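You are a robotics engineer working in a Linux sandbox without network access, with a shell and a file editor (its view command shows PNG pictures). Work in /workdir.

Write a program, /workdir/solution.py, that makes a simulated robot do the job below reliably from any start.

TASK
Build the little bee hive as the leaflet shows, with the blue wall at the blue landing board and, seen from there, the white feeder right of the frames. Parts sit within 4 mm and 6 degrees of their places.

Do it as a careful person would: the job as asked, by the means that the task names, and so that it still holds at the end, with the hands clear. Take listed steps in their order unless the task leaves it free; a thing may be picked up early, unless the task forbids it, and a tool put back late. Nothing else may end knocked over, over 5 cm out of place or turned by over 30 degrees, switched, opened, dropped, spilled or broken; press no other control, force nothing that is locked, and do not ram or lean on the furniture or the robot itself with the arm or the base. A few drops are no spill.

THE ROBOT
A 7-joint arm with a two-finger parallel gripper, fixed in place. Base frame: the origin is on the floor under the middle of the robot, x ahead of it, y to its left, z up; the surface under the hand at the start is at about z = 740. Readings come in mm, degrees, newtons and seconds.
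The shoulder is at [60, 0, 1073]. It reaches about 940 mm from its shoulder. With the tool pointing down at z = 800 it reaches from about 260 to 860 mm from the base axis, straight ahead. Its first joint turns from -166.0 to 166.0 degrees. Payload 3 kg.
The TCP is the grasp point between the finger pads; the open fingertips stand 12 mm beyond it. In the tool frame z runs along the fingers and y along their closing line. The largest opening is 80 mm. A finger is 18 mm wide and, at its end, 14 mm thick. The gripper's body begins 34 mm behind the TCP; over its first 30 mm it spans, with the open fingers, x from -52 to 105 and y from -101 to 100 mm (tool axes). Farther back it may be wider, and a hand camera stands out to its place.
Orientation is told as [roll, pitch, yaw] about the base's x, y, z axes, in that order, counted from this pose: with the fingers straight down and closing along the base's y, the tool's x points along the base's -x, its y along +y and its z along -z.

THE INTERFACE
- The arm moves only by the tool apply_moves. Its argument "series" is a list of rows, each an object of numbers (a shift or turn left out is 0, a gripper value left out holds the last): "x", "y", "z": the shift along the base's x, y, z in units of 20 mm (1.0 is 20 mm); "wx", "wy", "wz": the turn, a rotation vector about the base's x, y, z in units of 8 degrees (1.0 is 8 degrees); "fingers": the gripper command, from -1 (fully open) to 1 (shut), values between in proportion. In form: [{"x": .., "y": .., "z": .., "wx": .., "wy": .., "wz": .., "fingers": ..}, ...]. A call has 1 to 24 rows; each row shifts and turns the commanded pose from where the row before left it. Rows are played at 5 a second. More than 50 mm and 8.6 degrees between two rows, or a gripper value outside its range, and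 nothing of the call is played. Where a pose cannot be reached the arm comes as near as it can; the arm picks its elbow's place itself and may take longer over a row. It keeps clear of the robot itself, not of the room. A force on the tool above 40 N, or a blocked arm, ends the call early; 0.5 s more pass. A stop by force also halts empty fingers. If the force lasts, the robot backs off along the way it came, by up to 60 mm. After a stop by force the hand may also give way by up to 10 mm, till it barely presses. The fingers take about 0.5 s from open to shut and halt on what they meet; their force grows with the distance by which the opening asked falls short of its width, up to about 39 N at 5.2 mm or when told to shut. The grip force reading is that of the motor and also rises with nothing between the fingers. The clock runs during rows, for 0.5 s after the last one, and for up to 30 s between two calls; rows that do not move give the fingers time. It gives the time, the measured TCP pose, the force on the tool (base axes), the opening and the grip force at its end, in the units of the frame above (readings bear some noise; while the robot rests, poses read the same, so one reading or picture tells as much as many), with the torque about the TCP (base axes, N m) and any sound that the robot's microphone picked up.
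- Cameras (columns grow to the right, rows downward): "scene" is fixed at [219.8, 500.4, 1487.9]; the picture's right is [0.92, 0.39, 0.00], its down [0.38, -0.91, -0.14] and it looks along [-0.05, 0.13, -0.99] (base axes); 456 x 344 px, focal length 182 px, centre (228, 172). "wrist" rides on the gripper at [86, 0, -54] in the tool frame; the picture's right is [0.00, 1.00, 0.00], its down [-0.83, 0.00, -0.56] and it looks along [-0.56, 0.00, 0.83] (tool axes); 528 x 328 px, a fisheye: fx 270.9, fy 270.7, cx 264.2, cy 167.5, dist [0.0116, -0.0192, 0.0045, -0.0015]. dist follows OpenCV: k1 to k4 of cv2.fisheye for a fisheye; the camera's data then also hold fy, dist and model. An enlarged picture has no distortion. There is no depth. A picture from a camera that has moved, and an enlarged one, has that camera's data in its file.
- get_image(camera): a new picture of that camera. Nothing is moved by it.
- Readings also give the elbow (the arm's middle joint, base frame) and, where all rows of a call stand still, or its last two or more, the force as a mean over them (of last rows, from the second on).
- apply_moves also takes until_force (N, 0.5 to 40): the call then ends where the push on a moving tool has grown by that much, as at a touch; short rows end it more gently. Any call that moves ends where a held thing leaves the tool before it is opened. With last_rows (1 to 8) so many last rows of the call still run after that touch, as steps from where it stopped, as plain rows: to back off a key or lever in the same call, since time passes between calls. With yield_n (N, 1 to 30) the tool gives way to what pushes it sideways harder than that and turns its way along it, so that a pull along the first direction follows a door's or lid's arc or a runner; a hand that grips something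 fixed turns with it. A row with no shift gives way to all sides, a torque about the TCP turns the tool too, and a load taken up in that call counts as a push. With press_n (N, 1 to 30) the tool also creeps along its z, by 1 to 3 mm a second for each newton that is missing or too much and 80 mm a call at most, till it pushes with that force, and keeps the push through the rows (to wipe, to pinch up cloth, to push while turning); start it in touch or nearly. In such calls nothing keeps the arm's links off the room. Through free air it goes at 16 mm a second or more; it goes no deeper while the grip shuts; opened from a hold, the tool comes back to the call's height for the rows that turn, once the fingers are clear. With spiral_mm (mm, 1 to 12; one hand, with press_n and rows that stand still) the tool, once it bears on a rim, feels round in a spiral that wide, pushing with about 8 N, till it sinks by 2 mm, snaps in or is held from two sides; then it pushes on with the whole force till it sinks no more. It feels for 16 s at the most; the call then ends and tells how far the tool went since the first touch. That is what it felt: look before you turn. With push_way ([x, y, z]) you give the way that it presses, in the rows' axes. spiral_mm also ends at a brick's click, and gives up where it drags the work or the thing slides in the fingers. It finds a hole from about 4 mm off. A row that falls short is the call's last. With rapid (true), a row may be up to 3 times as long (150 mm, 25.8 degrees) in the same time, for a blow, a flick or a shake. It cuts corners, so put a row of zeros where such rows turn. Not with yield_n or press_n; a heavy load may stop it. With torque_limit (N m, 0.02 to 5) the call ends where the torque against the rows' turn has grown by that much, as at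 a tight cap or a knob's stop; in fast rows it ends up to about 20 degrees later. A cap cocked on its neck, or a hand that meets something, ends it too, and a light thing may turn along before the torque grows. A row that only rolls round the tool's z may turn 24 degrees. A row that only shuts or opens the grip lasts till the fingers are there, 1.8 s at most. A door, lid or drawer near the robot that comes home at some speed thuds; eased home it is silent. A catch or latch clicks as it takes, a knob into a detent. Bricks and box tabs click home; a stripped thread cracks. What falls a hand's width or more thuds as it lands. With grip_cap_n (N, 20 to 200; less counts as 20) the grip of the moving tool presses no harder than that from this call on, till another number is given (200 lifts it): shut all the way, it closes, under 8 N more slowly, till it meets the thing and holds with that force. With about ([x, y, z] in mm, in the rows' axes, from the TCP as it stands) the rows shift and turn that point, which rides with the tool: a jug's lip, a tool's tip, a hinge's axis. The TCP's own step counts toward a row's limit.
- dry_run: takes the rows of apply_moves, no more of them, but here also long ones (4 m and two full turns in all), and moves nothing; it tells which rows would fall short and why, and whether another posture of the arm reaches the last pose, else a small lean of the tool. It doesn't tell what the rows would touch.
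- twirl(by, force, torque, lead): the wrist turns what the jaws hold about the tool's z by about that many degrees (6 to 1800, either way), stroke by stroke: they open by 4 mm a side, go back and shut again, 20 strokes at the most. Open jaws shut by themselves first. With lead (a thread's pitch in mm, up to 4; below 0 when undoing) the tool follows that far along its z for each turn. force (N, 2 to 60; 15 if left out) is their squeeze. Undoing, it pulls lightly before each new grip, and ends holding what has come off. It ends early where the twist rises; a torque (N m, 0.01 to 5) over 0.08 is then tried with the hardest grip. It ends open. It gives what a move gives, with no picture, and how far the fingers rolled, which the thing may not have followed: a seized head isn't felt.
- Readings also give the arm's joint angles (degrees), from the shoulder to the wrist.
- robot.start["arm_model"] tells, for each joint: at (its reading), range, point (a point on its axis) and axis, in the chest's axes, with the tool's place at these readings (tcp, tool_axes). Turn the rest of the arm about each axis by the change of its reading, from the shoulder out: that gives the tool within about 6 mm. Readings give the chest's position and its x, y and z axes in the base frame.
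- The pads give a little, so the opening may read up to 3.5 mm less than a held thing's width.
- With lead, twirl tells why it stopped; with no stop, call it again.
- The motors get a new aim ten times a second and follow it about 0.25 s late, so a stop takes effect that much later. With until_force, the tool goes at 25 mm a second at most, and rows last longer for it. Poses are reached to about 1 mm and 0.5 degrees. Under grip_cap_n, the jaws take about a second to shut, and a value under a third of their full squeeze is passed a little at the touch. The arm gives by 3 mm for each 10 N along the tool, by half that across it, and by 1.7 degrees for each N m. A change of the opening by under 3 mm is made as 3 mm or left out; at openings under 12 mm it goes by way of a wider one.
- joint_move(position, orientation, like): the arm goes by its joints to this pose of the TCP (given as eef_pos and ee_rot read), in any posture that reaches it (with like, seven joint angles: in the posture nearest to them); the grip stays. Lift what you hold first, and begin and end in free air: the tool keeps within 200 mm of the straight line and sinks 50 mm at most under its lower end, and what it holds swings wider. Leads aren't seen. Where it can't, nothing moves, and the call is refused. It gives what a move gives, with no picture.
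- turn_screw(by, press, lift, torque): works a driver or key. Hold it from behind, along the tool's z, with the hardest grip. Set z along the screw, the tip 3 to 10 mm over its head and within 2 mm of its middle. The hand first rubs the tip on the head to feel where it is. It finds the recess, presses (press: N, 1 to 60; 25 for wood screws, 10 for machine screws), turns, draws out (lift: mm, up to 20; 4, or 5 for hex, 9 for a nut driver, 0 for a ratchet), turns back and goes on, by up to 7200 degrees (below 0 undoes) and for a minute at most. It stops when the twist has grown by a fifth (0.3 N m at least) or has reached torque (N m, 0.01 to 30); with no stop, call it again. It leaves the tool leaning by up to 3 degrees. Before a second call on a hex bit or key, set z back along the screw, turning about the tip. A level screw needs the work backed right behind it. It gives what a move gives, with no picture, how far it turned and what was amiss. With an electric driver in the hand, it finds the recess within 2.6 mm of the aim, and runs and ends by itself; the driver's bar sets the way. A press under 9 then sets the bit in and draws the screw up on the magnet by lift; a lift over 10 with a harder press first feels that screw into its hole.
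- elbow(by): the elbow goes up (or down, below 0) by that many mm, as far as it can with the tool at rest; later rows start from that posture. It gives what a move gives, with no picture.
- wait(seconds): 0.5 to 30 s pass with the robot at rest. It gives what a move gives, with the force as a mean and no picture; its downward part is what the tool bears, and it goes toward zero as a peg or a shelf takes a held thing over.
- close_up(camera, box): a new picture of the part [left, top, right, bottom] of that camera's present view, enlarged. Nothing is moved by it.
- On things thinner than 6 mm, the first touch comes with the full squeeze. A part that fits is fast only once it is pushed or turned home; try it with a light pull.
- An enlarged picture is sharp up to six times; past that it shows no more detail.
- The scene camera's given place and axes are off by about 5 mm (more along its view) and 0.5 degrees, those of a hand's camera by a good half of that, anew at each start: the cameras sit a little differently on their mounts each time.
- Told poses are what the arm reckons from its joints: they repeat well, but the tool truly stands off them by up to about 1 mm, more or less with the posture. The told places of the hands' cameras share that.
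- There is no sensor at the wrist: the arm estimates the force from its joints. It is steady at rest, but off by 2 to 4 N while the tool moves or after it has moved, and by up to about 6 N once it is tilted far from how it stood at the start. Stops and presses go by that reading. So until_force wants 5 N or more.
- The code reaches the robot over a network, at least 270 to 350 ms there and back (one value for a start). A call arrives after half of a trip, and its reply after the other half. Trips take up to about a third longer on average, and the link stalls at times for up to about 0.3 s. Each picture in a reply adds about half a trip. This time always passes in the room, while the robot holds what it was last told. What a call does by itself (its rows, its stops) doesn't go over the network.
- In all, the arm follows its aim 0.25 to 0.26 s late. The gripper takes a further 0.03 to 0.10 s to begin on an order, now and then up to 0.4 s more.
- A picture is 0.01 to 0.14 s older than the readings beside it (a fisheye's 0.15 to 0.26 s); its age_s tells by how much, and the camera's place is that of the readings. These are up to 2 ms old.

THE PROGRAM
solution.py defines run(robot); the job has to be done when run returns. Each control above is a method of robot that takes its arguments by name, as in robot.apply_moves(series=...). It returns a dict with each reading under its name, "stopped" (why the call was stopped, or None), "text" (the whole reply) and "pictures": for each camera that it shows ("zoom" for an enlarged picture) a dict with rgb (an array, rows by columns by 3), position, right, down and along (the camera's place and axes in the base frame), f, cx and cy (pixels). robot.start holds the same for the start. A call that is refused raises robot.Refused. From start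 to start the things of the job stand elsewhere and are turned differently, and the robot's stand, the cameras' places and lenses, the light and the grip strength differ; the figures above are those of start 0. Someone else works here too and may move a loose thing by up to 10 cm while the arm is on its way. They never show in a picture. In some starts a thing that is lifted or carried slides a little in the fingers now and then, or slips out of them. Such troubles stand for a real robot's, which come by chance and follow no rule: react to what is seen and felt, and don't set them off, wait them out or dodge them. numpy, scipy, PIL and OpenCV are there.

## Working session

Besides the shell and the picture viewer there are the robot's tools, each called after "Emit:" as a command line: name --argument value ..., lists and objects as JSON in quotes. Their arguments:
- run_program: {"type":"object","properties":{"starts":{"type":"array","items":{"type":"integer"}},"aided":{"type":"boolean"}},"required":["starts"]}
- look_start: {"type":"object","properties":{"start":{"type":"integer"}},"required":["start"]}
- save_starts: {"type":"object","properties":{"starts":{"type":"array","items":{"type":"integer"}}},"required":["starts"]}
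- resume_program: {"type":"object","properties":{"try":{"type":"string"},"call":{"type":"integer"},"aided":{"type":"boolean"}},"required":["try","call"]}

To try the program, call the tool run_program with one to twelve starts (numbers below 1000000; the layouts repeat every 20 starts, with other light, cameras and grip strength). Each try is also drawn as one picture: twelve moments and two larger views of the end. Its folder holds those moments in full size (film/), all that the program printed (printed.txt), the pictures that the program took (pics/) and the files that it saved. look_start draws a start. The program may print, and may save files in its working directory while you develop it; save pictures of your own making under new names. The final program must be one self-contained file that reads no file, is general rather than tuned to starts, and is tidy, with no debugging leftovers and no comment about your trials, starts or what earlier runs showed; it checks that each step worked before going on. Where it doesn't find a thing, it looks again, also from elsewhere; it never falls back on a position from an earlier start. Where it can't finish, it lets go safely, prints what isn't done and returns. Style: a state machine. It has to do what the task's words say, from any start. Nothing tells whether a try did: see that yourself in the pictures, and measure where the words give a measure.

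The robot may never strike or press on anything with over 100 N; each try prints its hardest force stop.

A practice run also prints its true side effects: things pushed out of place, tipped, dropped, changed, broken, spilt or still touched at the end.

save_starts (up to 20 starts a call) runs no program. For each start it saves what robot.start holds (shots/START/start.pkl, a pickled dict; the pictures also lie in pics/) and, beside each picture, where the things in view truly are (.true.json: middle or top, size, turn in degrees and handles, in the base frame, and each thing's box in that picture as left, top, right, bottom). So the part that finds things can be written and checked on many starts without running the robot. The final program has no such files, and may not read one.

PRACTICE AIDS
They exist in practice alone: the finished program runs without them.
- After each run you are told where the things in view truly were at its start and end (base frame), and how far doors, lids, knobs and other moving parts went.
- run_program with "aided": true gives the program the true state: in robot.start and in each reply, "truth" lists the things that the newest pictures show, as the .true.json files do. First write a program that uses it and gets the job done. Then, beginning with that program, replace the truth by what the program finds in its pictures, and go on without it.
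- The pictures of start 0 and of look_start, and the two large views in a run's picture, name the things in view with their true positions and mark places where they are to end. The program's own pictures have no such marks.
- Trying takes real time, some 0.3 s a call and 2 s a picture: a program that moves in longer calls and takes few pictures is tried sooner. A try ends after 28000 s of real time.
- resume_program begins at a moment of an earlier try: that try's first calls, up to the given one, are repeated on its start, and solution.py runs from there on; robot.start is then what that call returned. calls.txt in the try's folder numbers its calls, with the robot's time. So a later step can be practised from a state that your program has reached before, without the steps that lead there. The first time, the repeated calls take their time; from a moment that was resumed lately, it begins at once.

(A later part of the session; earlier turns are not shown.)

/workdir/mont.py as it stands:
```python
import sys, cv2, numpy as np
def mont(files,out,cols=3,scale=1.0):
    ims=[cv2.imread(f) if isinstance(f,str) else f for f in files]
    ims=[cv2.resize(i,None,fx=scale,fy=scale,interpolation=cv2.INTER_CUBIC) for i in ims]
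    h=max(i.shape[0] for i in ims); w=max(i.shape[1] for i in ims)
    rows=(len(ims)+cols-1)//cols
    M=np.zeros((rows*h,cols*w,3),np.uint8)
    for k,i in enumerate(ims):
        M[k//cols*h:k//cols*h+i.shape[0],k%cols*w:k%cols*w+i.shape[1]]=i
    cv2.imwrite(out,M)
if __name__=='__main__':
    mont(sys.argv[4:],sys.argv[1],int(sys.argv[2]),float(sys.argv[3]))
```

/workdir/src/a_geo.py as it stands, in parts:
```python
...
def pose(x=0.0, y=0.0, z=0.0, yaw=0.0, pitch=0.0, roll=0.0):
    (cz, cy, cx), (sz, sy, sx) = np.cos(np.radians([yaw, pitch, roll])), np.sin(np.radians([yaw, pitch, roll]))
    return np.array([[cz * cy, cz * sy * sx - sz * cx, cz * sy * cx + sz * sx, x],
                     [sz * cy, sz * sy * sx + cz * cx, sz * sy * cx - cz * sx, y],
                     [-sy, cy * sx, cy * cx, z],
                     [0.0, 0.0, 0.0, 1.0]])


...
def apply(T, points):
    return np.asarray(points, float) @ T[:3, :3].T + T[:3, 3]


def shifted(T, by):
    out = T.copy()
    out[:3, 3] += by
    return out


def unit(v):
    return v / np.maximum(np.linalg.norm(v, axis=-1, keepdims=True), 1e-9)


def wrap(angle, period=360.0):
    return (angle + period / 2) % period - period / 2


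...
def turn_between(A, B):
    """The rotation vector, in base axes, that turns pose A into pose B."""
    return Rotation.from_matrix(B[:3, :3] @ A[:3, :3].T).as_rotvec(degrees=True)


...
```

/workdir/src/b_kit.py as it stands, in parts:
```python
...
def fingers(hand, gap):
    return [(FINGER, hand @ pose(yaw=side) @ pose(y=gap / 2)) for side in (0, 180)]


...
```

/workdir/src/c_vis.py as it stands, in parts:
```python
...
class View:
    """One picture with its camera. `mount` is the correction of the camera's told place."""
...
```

```bash
cd /workdir && cp src/d_arm.py old_d_arm.py && cat > src/d_arm.py <<'EOF'


# ---------------------------------------------------------------- the arm's joints

def spin(axis, angles):
    """Rotation matrices about one axis."""
    return Rotation.from_rotvec(np.multiply.outer(angles, axis), degrees=True).as_matrix()


def turned(R, v):
    return np.einsum("...ij,...j->...i", R, v)


def swing(axis, a, b):
    """The angles about the axis that turn the vectors a towards the vectors b."""
    return np.degrees(np.arctan2(np.cross(a, b) @ axis, np.sum(a * b, axis=-1) - (a @ axis) * (b @ axis)))


def double_swing(outer, inner, a, b, side):
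    """The angles about two square axes that turn a into b, and where that can be done."""
    rest = np.sum(b * b, axis=-1) - (b @ outer) ** 2 - (a @ inner) ** 2
    between = (np.multiply.outer(b @ outer, outer) + np.multiply.outer(a @ inner, inner)
               + np.multiply.outer(side * np.sqrt(np.maximum(rest, 0)), np.cross(outer, inner)))
    return swing(outer, between, b), swing(inner, a, between), rest >= 0


class Kinematics:
    """The arm's seven joints in closed form, from the model that the robot gives at the start."""

    def __init__(self, start):
        model, chest = start["arm_model"], np.array(start["chest position"], float)
        self.zero = np.array(model["at"], float)
        self.low, self.high = np.array(model["range"], float).T
        self.points = np.array(model["point"]) + chest
        self.axes = unit(np.array(model["axis"], float))
        self.hand = np.eye(4)
        self.hand[:3, :3] = Rotation.from_matrix(np.array(model["tool_axes"]).T * [-1, 1, -1]).as_matrix()
        self.hand[:3, 3] = model["tcp"] + chest
        self.shoulder, self.elbow, self.wrist = self.points[[0, 3, 4]]

    def forward(self, q):
        """The hand's pose, and a point on each joint's axis."""
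        T, points = np.eye(4), []
        for point, axis, angle in zip(self.points, self.axes, q - self.zero):
            points.append(apply(T, point))
            T[:3, :3] = T[:3, :3] @ spin(axis, angle)
            T[:3, 3] = points[-1] - T[:3, :3] @ point
        return T @ self.hand, np.array(points)

    def solutions(self, hand):
        """Rows of joint angles that give this pose of the hand, for all angles of the last joint."""
        a = self.axes
        last, wrist_side, shoulder_side = (g.ravel() for g in np.meshgrid(
            np.arange(self.low[6], self.high[6], 2.0) - self.zero[6], (-1, 1), (-1, 1)))
        G = hand @ inv(self.hand)
        R = G[:3, :3] @ spin(a[6], -last)
        reach = self.shoulder - apply(G, self.points[6]) - turned(R, self.wrist - self.points[6])
        upper, fore = self.shoulder - self.elbow, self.wrist - self.elbow
        cos = (upper @ upper + fore @ fore - np.sum(reach ** 2, axis=1)) / 2 / np.sqrt((upper @ upper) * (fore @ fore))
        opening = swing(a[3], fore, upper)
        bend = opening - np.sign(opening) * np.degrees(np.arccos(np.clip(cos, -1, 1)))
        t6, t5, wrist_ok = double_swing(a[5], a[4], turned(spin(a[3], -bend), upper) - fore,
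                                        turned(R.transpose(0, 2, 1), reach), wrist_side)
        R = R @ spin(a[5], t6) @ spin(a[4], t5) @ spin(a[3], -bend)
        t1, t2, shoulder_ok = double_swing(a[0], a[1], np.tile(a[2], (len(R), 1)), R @ a[2], shoulder_side)
        t3 = swing(a[2], a[3], turned(spin(a[1], -t2) @ spin(a[0], -t1) @ R, a[3]))
        middle = (self.low + self.high) / 2
        q = wrap(np.c_[t1, t2, t3, bend, -t5, -t6, last] + self.zero - middle) + middle
        return q[(np.abs(cos) < 1) & wrist_ok & shoulder_ok & np.all((q > self.low + 2) & (q < self.high - 2), axis=1)]

    def cost(self, q):
        """Small for an upright elbow, a plain wrist and joints far from the ends of their ranges."""
        zone = np.array([25, 25, 25, 14, 25, 25, 20])
        low = self.low + [0, 0, 0, 24, 0, 0, 0]    # the elbow is straight before its range ends
        strain = np.maximum(1 - np.minimum(self.high - q, q - low) / zone, 0)
        return 4 * np.sum(strain ** 2, axis=-1) + (q[..., 2] / 70) ** 2 + (q[..., 4] / 110) ** 2

    def follow(self, path):
        """The easiest way through a list of hand poses: its cost and the joint angles at each pose."""
        costs, chains = None, None
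        for T in path:
            q = self.solutions(T)
            if len(q) == 0:
                return np.inf, None
            if chains is None:
                costs, chains = self.cost(q), q[:, None]
                continue
            jump = np.abs(q[:, None] - chains[None, :, -1]).max(2)
            total = np.maximum(costs, self.cost(q)[:, None]) + (jump / 60) ** 4
            costs, chains = total.min(1), np.concatenate([chains[total.argmin(1)], q[:, None]], axis=1)
        return costs.min(), chains[costs.argmin()]

    def azimuth(self, point):
        return np.degrees(np.arctan2(point[1] - self.shoulder[1], point[0] - self.shoulder[0]))
EOF
cat > t5.py <<'EOF'
from tools import *
import time
st=pickle.load(open('shots/1/start.pkl','rb')); K=Kinematics(st)
rng=np.random.default_rng(0)
for i in range(5):
    q=rng.uniform(K.low+20,K.high-20); q[3]=rng.uniform(40,160); T=K.forward(q)[0]; t=time.time(); S=K.solutions(T); t=time.time()-t
    print(len(S),round(t,4),np.abs(S-q).max(1).min().round(1),max(np.abs(K.forward(s)[0]-T).max() for s in S).round(2))
for name,p,yaws,pitches in [('end',(284,-20),(90,-90),(0,15,30,-15)),('end2',(330,-20),(90,-90),(0,15,30)),('end',(284,-70),(90,-90),(0,15,30,-15)),('end',(284,-120),(90,-90),(0,15,30,-15)),('end',(20,334),(0,180),(0,)),('blk',(268,-378),(-41,139,49,-131),(35,)),('blk',(294,-184),(-49+90,-49-90),(35,)),('roof',(579,-628),(-88,92),(0,-10,-20,20)),('post',(801,250),(-45,45,135,-135),(0,)),('crown',(332,-755),(0,90,180,-90),(0,))]:
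    for yaw in yaws:
      for pitch in pitches:
        t=time.time()
        z=760 if name in('blk','crown') else 825 if name=='roof' else 842
        path=[pose(*p,zz,yaw,pitch) for zz in (z,z+50,z+100,z+150)]
        c,q=K.follow(path)
        print(name,p,yaw,pitch,round(time.time()-t,3),round(c,2),None if q is None else (q[0].round().astype(int).tolist(),q[-1].round().astype(int).tolist()))
EOF
python3 t5.py
```

```text
66 0.0024 16.1 0.11
300 0.0023 0.2 0.12
253 0.0023 1.9 0.12
92 0.0025 2.1 0.11
125 0.0023 2.1 0.09
end (284, -20) 90 0 0.007 inf None
end (284, -20) 90 15 0.007 inf None
end (284, -20) 90 30 0.004 inf None
end (284, -20) 90 -15 0.004 inf None
end (284, -20) -90 0 0.007 inf None
end (284, -20) -90 15 0.004 inf None
end (284, -20) -90 30 0.004 inf None
end (284, -20) -90 -15 0.007 inf None
end2 (330, -20) 90 0 0.009 4.92 ([-65, -58, 89, 172, 84, 59, -145], [-67, -90, 60, 166, 61, 97, -145])
end2 (330, -20) 90 15 0.01 4.5 ([64, -44, -81, 171, -83, 59, -31], [62, -77, -54, 166, -62, 97, -39])
end2 (330, -20) 90 30 0.009 3.45 ([74, -29, -75, 169, -78, 60, -21], [60, -58, -44, 166, -58, 92, -37])
end2 (330, -20) -90 0 0.009 4.92 ([-65, -58, 89, 172, 84, 59, 35], [-67, -90, 60, 166, 61, 97, 35])
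end2 (330, -20) -90 15 0.009 3.98 ([-73, -39, 79, 170, 77, 55, 25], [-62, -64, 48, 166, 54, 86, 37])
end2 (330, -20) -90 30 0.01 2.54 ([-64, -13, 53, 169, 61, 47, 23], [-51, -45, 29, 166, 46, 80, 39])
end (284, -70) 90 0 0.006 inf None
end (284, -70) 90 15 0.007 inf None
end (284, -70) 90 30 0.007 inf None
end (284, -70) 90 -15 0.004 inf None
end (284, -70) -90 0 0.007 inf None
end (284, -70) -90 15 0.004 inf None
end (284, -70) -90 30 0.009 3.53 ([-102, -56, 85, 169, 78, 88, 1], [-95, -71, 54, 164, 55, 111, 9])
end (284, -70) -90 -15 0.007 inf None
end (284, -120) 90 0 0.006 inf None
end (284, -120) 90 15 0.007 inf None
end (284, -120) 90 30 0.008 inf None
end (284, -120) 90 -15 0.01 3.88 ([-99, -53, 84, 170, 77, 69, -177], [-91, -70, 52, 165, 52, 94, -169])
end (284, -120) -90 0 0.004 inf None
end (284, -120) -90 15 0.009 3.88 ([-99, -53, 84, 170, 77, 69, 3], [-91, -70, 52, 165, 52, 95, 11])
end (284, -120) -90 30 0.014 1.49 ([-44, -8, 6, 168, 35, 45, 21], [-46, -36, 3, 164, 24, 75, 35])
end (284, -120) -90 -15 0.008 inf None
end (20, 334) 0 0 0.011 1.15 ([98, -4, -1, 167, 0, 16, 97], [97, -32, 0, 162, 0, 50, 97])
end (20, 334) 180 0 0.012 1.15 ([98, -4, -1, 168, 0, 16, -83], [97, -32, 0, 162, 0, 50, -83])
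blk (268, -378) -41 35 0.011 0.01 ([-56, 32, -2, 123, -10, 58, -9], [-58, 14, 0, 125, -10, 76, -11])
blk (268, -378) 139 35 0.026 1.89 ([-28, 27, -29, 144, 142, 30, 31], [-9, -4, -45, 151, 114, 6, 53])
blk (268, -378) 49 35 0.012 0.6 ([-60, 24, 4, 141, -85, 36, -25], [-64, -2, 10, 150, -59, 40, -53])
blk (268, -378) -131 35 0.011 0.14 ([-81, 28, 11, 134, 38, 43, 27], [-86, 6, 14, 137, 33, 60, 37])
blk (294, -184) 41 35 0.012 0.4 ([-22, 17, -6, 157, -60, 36, -11], [-20, -16, -4, 164, -39, 57, -35])
blk (294, -184) -139 35 0.015 2.15 ([-62, 16, 14, 160, 83, 32, 9], [-82, -25, 31, 169, 62, 57, 39])
roof (579, -628) -88 0 0.002 inf None
roof (579, -628) -88 -10 0.008 0.0 ([-47, 66, -4, 53, -3, 54, 41], [-49, 55, 0, 49, -7, 68, 41])
roof (579, -628) -88 -20 0.008 0.02 ([-45, 61, -6, 65, -12, 40, 49], [-44, 48, -7, 66, -9, 52, 45])
roof (579, -628) -88 20 0.002 inf None
roof (579, -628) 92 0 0.002 inf None
roof (579, -628) 92 -10 0.002 inf None
roof (579, -628) 92 -20 0.002 inf None
roof (579, -628) 92 20 0.008 0.02 ([-45, 61, -6, 65, -12, 40, -131], [-44, 48, -7, 65, -9, 52, -135])
post (801, 250) -45 0 0.008 0.0 ([20, 61, -2, 57, 2, 62, 63], [20, 53, -2, 50, 2, 78, 63])
post (801, 250) 45 0 0.008 0.0 ([20, 61, -2, 57, 2, 62, -27], [20, 53, -2, 50, 2, 78, -27])
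post (801, 250) 135 0 0.008 0.0 ([20, 61, -2, 57, 2, 62, -117], [20, 53, -2, 50, 2, 78, -117])
post (801, 250) -135 0 0.008 0.84 ([-4, 70, 45, 55, -45, 70, -191], [0, 59, 43, 48, -36, 83, -195])
crown (332, -755) 0 0 0.002 inf None
crown (332, -755) 90 0 0.002 inf None
crown (332, -755) 180 0 0.002 inf None
crown (332, -755) -90 0 0.002 inf None
```

```bash
cd /workdir && cat > t5.py <<'EOF'
from tools import *
import time
st=pickle.load(open('shots/1/start.pkl','rb')); K=Kinematics(st)
for p in ((284,-20),(284,-70),(284,-120),(330,-20)):
  print(p)
  for yaw in (-90,90):
    for off in (-35,0,35):
      row=[]
      for pitch in (-20,0,15,30,40,50):
        T=pose(*p,842,yaw)@pose(off,0,0,0,pitch)
        c,q=K.follow([T,shifted(T,[0,0,25])]); c2,q2=K.follow([T,shifted(T,[0,0,25]),shifted(T,[0,0,70]),shifted(T,[0,0,130])])
        row.append(f'{pitch}:{c:5.1f}/{c2:5.1f}')
      print('  ',yaw,off,' '.join(row),None if q is None else q[0].round())
print(np.linalg.norm(K.forward(np.array([0,0,0,174,0,50,0.]))[1][4]-K.shoulder),np.linalg.norm(K.forward(np.array([0,0,0,165,0,50,0.]))[1][4]-K.shoulder))
for T in (pose(284,-20,842,-90),pose(284,-20,842,-90,30),pose(284,-20,842,-90,45)):
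    q=K.solutions(T); print(q[np.argsort(K.cost(q))[:6]].round())
EOF
python3 t5.py
```

```text
(284, -20)
   -90 -35 -20:  6.5/  inf 0:  5.8/  inf 15:  5.0/  inf 30:  7.4/  inf 40:  inf/  inf 50:  4.0/  4.0 [-103.  -48.   90.  169.   81.   99.    1.]
   -90 0 -20:  4.9/  inf 0:  5.8/  inf 15:  5.8/  inf 30:  inf/  inf 40:  4.0/  4.0 50:  2.4/  2.5 [-59.  -4.  29. 169.  52.  59.  13.]
   -90 35 -20:  4.3/  inf 0:  5.9/  inf 15:  7.6/  inf 30:  4.1/  4.1 40:  2.6/  2.6 50:  1.4/  1.4 [-92.  -1.  54. 166.  45.  61.  13.]
   90 -35 -20:  inf/  inf 0:  5.9/  inf 15:  5.4/  inf 30:  6.2/  inf 40:  7.1/  inf 50:  inf/  inf None
   90 0 -20:  7.1/  inf 0:  5.8/  inf 15:  6.0/  inf 30:  7.9/  inf 40:  inf/  inf 50:  4.2/  4.2 [102. -55. -91. 169. -85. 106.  -1.]
   90 35 -20:  5.0/  inf 0:  5.8/  inf 15:  6.9/  inf 30:  inf/  inf 40:  4.2/  4.2 50:  2.6/  2.7 [ 58.  -4. -28. 170. -53.  59. -13.]
(284, -70)
   -90 -35 -20:  4.6/  inf 0:  5.8/  inf 15:  6.2/  inf 30:  inf/  inf 40:  3.4/  3.4 50:  1.8/  1.9 [-66.  -3.  32. 168.  49.  60.  13.]
   -90 0 -20:  4.1/  inf 0:  6.1/  inf 15:  inf/  inf 30:  3.5/  3.5 40:  2.0/  2.0 50:  1.2/  1.2 [ 16.   1. -56. 164.  42.  61.  13.]
   -90 35 -20:  3.7/  inf 0:  6.4/  inf 15:  4.5/  4.5 30:  2.2/  2.2 40:  0.7/  0.7 50:  0.4/  0.4 [-83.   4.  36. 160.  35.  62.  15.]
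   90 -35 -20:  3.7/  3.7 0:  6.4/  inf 15:  4.7/  inf 30:  4.6/  inf 40:  4.8/  inf 50:  5.2/  inf [  67.   39.  -34.  157.  134.  -27. -189.]
   90 0 -20:  inf/  inf 0:  6.1/  inf 15:  5.1/  inf 30:  5.7/  inf 40:  6.4/  inf 50:  8.6/  inf [  93.   62.  -69.  152. -154.  -29.   89.]
   90 35 -20:  8.7/  inf 0:  5.8/  inf 15:  5.7/  inf 30:  6.9/  inf 40:  inf/  inf 50:  inf/  inf None
(284, -120)
   -90 -35 -20:  3.9/  inf 0:  6.2/  inf 15:  inf/  inf 30:  3.0/  3.0 40:  1.4/  1.4 50:  0.3/  0.3 [-25.   2. -18. 162.  40.  62.  13.]
   -90 0 -20:  3.5/  inf 0:  6.5/  inf 15:  3.9/  3.9 30:  1.6/  1.6 40:  0.4/  0.4 50:  0.9/  0.9 [-109.    9.   59.  159.   28.   60.   19.]
   -90 35 -20:  3.0/  inf 0:  4.9/  4.9 15:  2.7/  2.7 30:  0.4/  0.4 40:  0.4/  0.4 50:  0.1/  0.1 [-51.   8.  -0. 153.  31.  66.  13.]
   90 -35 -20:  1.8/  1.8 0:  4.8/  4.8 15:  4.4/ 31.2 30:  3.5/  inf 40:  3.4/  inf 50:  3.1/  7.8 [  68.   45.  -41.  160.  126.  -18. -185.]
   90 0 -20:  3.1/  3.1 0:  6.5/  inf 15:  4.6/  inf 30:  4.2/  inf 40:  4.3/  inf 50:  4.5/  inf [  66.   40.  -36.  158.  131.  -25. -187.]
   90 35 -20:  4.5/  4.5 0:  6.2/  inf 15:  4.9/  inf 30:  5.2/  inf 40:  5.6/  inf 50:  6.6/  inf [  93.   67.  -74.  154. -142.  -29.   73.]
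(330, -20)
   -90 -35 -20:  4.3/  4.5 0:  5.1/  5.1 15:  4.5/  4.5 30:  3.4/  3.4 40:  2.2/  2.3 50:  1.5/  1.6 [ 33.  -0. -53. 165.  60.  56.  17.]
   -90 0 -20:  4.8/  5.2 0:  6.5/ 16.1 15:  4.0/  4.0 30:  2.6/  2.6 40:  1.4/  1.4 50:  0.7/  0.7 [-56.   2.  29. 163.  53.  58.  17.]
   -90 35 -20:  4.9/  inf 0:  4.6/  4.6 15:  3.3/  3.3 30:  1.6/  1.6 40:  0.6/  0.6 50:  0.4/  0.4 [-52.   4.  19. 160.  47.  60.  17.]
   90 -35 -20:  2.8/  2.8 0:  4.6/  4.6 15:  6.4/ 19.0 30:  4.0/  4.0 40:  3.0/  3.3 50:  2.0/  2.4 [ 44.  -2. -32. 167. -68.  55. -17.]
   90 0 -20:  3.6/  3.6 0:  6.5/  6.5 15:  4.6/  4.6 30:  3.5/  3.5 40:  2.3/  2.5 50:  1.3/  1.5 [  2.  -0.  17. 166. -61.  56. -17.]
   90 35 -20:  4.2/  4.2 0:  5.1/  5.1 15:  4.1/  4.1 30:  2.7/  2.7 40:  1.5/  1.6 50:  0.8/  0.8 [ 58.   1. -32. 163. -54.  58. -17.]
212.50735802393453 263.6807058356334
[[  66.   14.  -83.  160. -142.  -23. -143.]
 [ -77.   14.   83.  160.  141.  -23.  -47.]
 [ -76.   14.   82.  160.  143.  -23.  -49.]
 [  65.   13.  -82.  160. -143.  -23. -141.]
 [  67.   15.  -84.  160. -140.  -23. -145.]
 [ -77.   15.   85.  160.  140.  -23.  -45.]]
[[ -67.   22.   31.  151. -155.  -31. -151.]
 [ -69.   22.   33.  151. -156.  -31. -149.]
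 [ -71.   23.   35.  151. -158.  -30. -147.]
 [ -97.   42.   73.  151.  155.  -31.  -91.]
 [ -73.   23.   37.  151. -160.  -30. -145.]
 [ -96.   41.   72.  151.  157.  -31.  -93.]]
[[-51.  -7.  24. 171.  53.  56.  15.]
 [-25.  -7.  -3. 172.  50.  53.  17.]
 [-72.  -9.  46. 171.  56.  59.  13.]
 [ 73.  70. -88. 167.  85. 115.  -3.]
 [-85. -12.  60. 170.  59.  62.  11.]
 [ -3.  -8. -26. 172.  48.  51.  19.]]
```

```bash
cd /workdir && cat > src/e_move.py <<'EOF'


# ---------------------------------------------------------------- moving and looking

class Trouble(Exception):
    """A step did not work."""


class Arm:
    """The robot's controls, in terms of poses of the hand."""

    def __init__(self, robot):
        self.robot = robot
        self.reading = robot.start
        self.kinematics = Kinematics(robot.start)
        self.lens = robot.start["pictures"]["wrist"]
        self.camera = inv(self.hand) @ View(self.lens).told
        self.mount = np.eye(4)
        self.opening = self.gap

    @property
    def hand(self):
        return pose(*self.reading["eef_pos"], *self.reading["ee_rot"][::-1])

    @property
    def joints(self):
        return np.array(self.reading["joint angles"], float)

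    @property
    def gap(self):
        return float(self.reading["finger_gap"])

    @staticmethod
    def rows(start, end, stride, twist):
        shift, turn = end[:3, 3] - start[:3, 3], turn_between(start, end)
        count = max(1, int(np.ceil(max(np.linalg.norm(shift) / stride, np.linalg.norm(turn) / twist))))
        row = np.r_[shift / 20, turn / 8] / count
        return [dict(zip(("x", "y", "z", "wx", "wy", "wz"), map(float, row)))] * count

    def play(self, rows, **options):
        """Plays the rows and tells whether they were stopped."""
        for first in range(0, len(rows), 24):
            self.reading = self.robot.apply_moves(series=rows[first:first + 24], **options)
            if self.reading["stopped"]:
                return True
        return False

    def glide(self, target, stride=35.0, **options):
        """Goes straight to the target, by stride mm a row, and tells whether something stopped it."""
        return self.play(self.rows(self.hand, target, stride, 7.0), **options)

    def off(self, target):
        return np.linalg.norm(target[:3, 3] - self.hand[:3, 3]), np.linalg.norm(turn_between(self.hand, target))

    def settle(self, target):
        """Takes out what the arm stands off a target in free air."""
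        for _ in range(3):
            shift, turn = self.off(target)
            if shift < 0.35 and turn < 0.2:
                break
            self.play(self.rows(self.hand, target, 20.0, 5.0) + [{"x": 0.0}])

    def can_follow(self, path):
        rows = [row for a, b in zip([self.hand] + path, path) for row in self.rows(a, b, 60.0, 60.0)]
        return "fall short" not in self.robot.dry_run(series=rows[:24])["text"]

    def jump(self, target, like):
        """Goes by the joints to the target, and tells whether the robot did so."""
        angles = Rotation.from_matrix(target[:3, :3]).as_euler("xyz", degrees=True)
        try:
            self.reading = self.robot.joint_move(position=target[:3, 3].tolist(), orientation=angles.tolist(),
                                                 like=like.tolist())
        except self.robot.Refused:
            return False
        return self.off(target)[0] < 10

    def open_to(self, opening):
        self.opening = float(np.clip(opening, 0, 80))
        self.play([{"fingers": 1 - self.opening / 40}])

    def viewpoint(self, point, distance, yaw, pitch):
        """The pose of the hand from which its camera looks straight at the point."""
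        T = pose(yaw=yaw, pitch=pitch)
        return shifted(T, point - apply(T @ self.camera, distance * UP))

    def shoot(self, points=None, spread=45.0):
        """A picture of the hand's camera that takes in the points, or spread degrees around its axis."""
        middle = np.array([self.lens["cx"], self.lens["cy"]])
        if points is None:
            low, high = middle - np.radians(spread) * self.lens["f"] * np.array([[1, 0.6], [-1, -0.6]])
        else:
            p = apply(inv(self.hand @ self.camera), points)
            angle = np.arctan2(np.linalg.norm(p[:, :2], axis=1, keepdims=True), p[:, 2:])
            uv = middle + unit(p[:, :2]) * angle * self.lens["f"]
            low, high = uv.min(0) - 8, uv.max(0) + 8
        size = np.array(self.lens["rgb"].shape[1::-1])
        low = np.clip(low, 0, size - 60)
        high = np.clip(high, low + 60, size)
        picture = self.robot.close_up(camera="wrist", box=[*map(int, low), *map(int, high)])["pictures"]["zoom"]
        view = View(picture, self.mount)
        view.hand = view.told @ inv(self.camera)
        view.blockers = fingers(view.hand, self.gap)
        return view
EOF
cat > e4.py <<'EOF'

import pickle,time
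LOG=[]
def run(robot):
    a=Arm(robot); K=a.kinematics
    real=robot.close_up
    def snap(name,box):
        r=robot.close_up(camera='wrist',box=box); p=dict(r['pictures']['zoom']); p.update(name=name,hand=a.hand,gap=a.gap,q=a.joints,box=box); LOG.append(p)
    def go(T):
        c,q=K.follow([T])
        t=a.reading['t']
        ok=q is not None and a.jump(T,q[0])
        print(ok,round(c,2),np.round(T[:3,3]),None if q is None else np.round(a.joints-q[0]),np.round(a.off(T),2),round(a.reading['t']-t,1))
        return ok
    th=[t for t in robot.start['truth'] if 'floor' in t['name']][0]
    F=np.array(th['centre'],float); F[2]=764; az=K.azimuth(F); rad=np.hypot(F[0]-60,F[1])
    a.open_to(80)
    def lookout(az,r=540):
        return a.viewpoint(np.array([60+r*np.cos(np.radians(az)),r*np.sin(np.radians(az)),TABLE]),470,az,30)
    go(lookout(K.azimuth(a.hand[:3,3]))); snap('first',[74,50,454,285])
    for d in (36,0,-32):
        go(lookout(az+d,rad+40)); snap(f'over{d}',[74,50,454,285])
    for dy,pitch,dist in ((-80,5,330),(0,34,300),(80,5,330),(0,0,300)):
        if go(a.viewpoint(F,dist,az+dy,pitch)): snap(f'cal{dy}',[114,75,414,260])
    pickle.dump(LOG,open('log.pkl','wb'))
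EOF
cat src/[a-e]_*.py e4.py > solution.py
```

```text
(no output)
```

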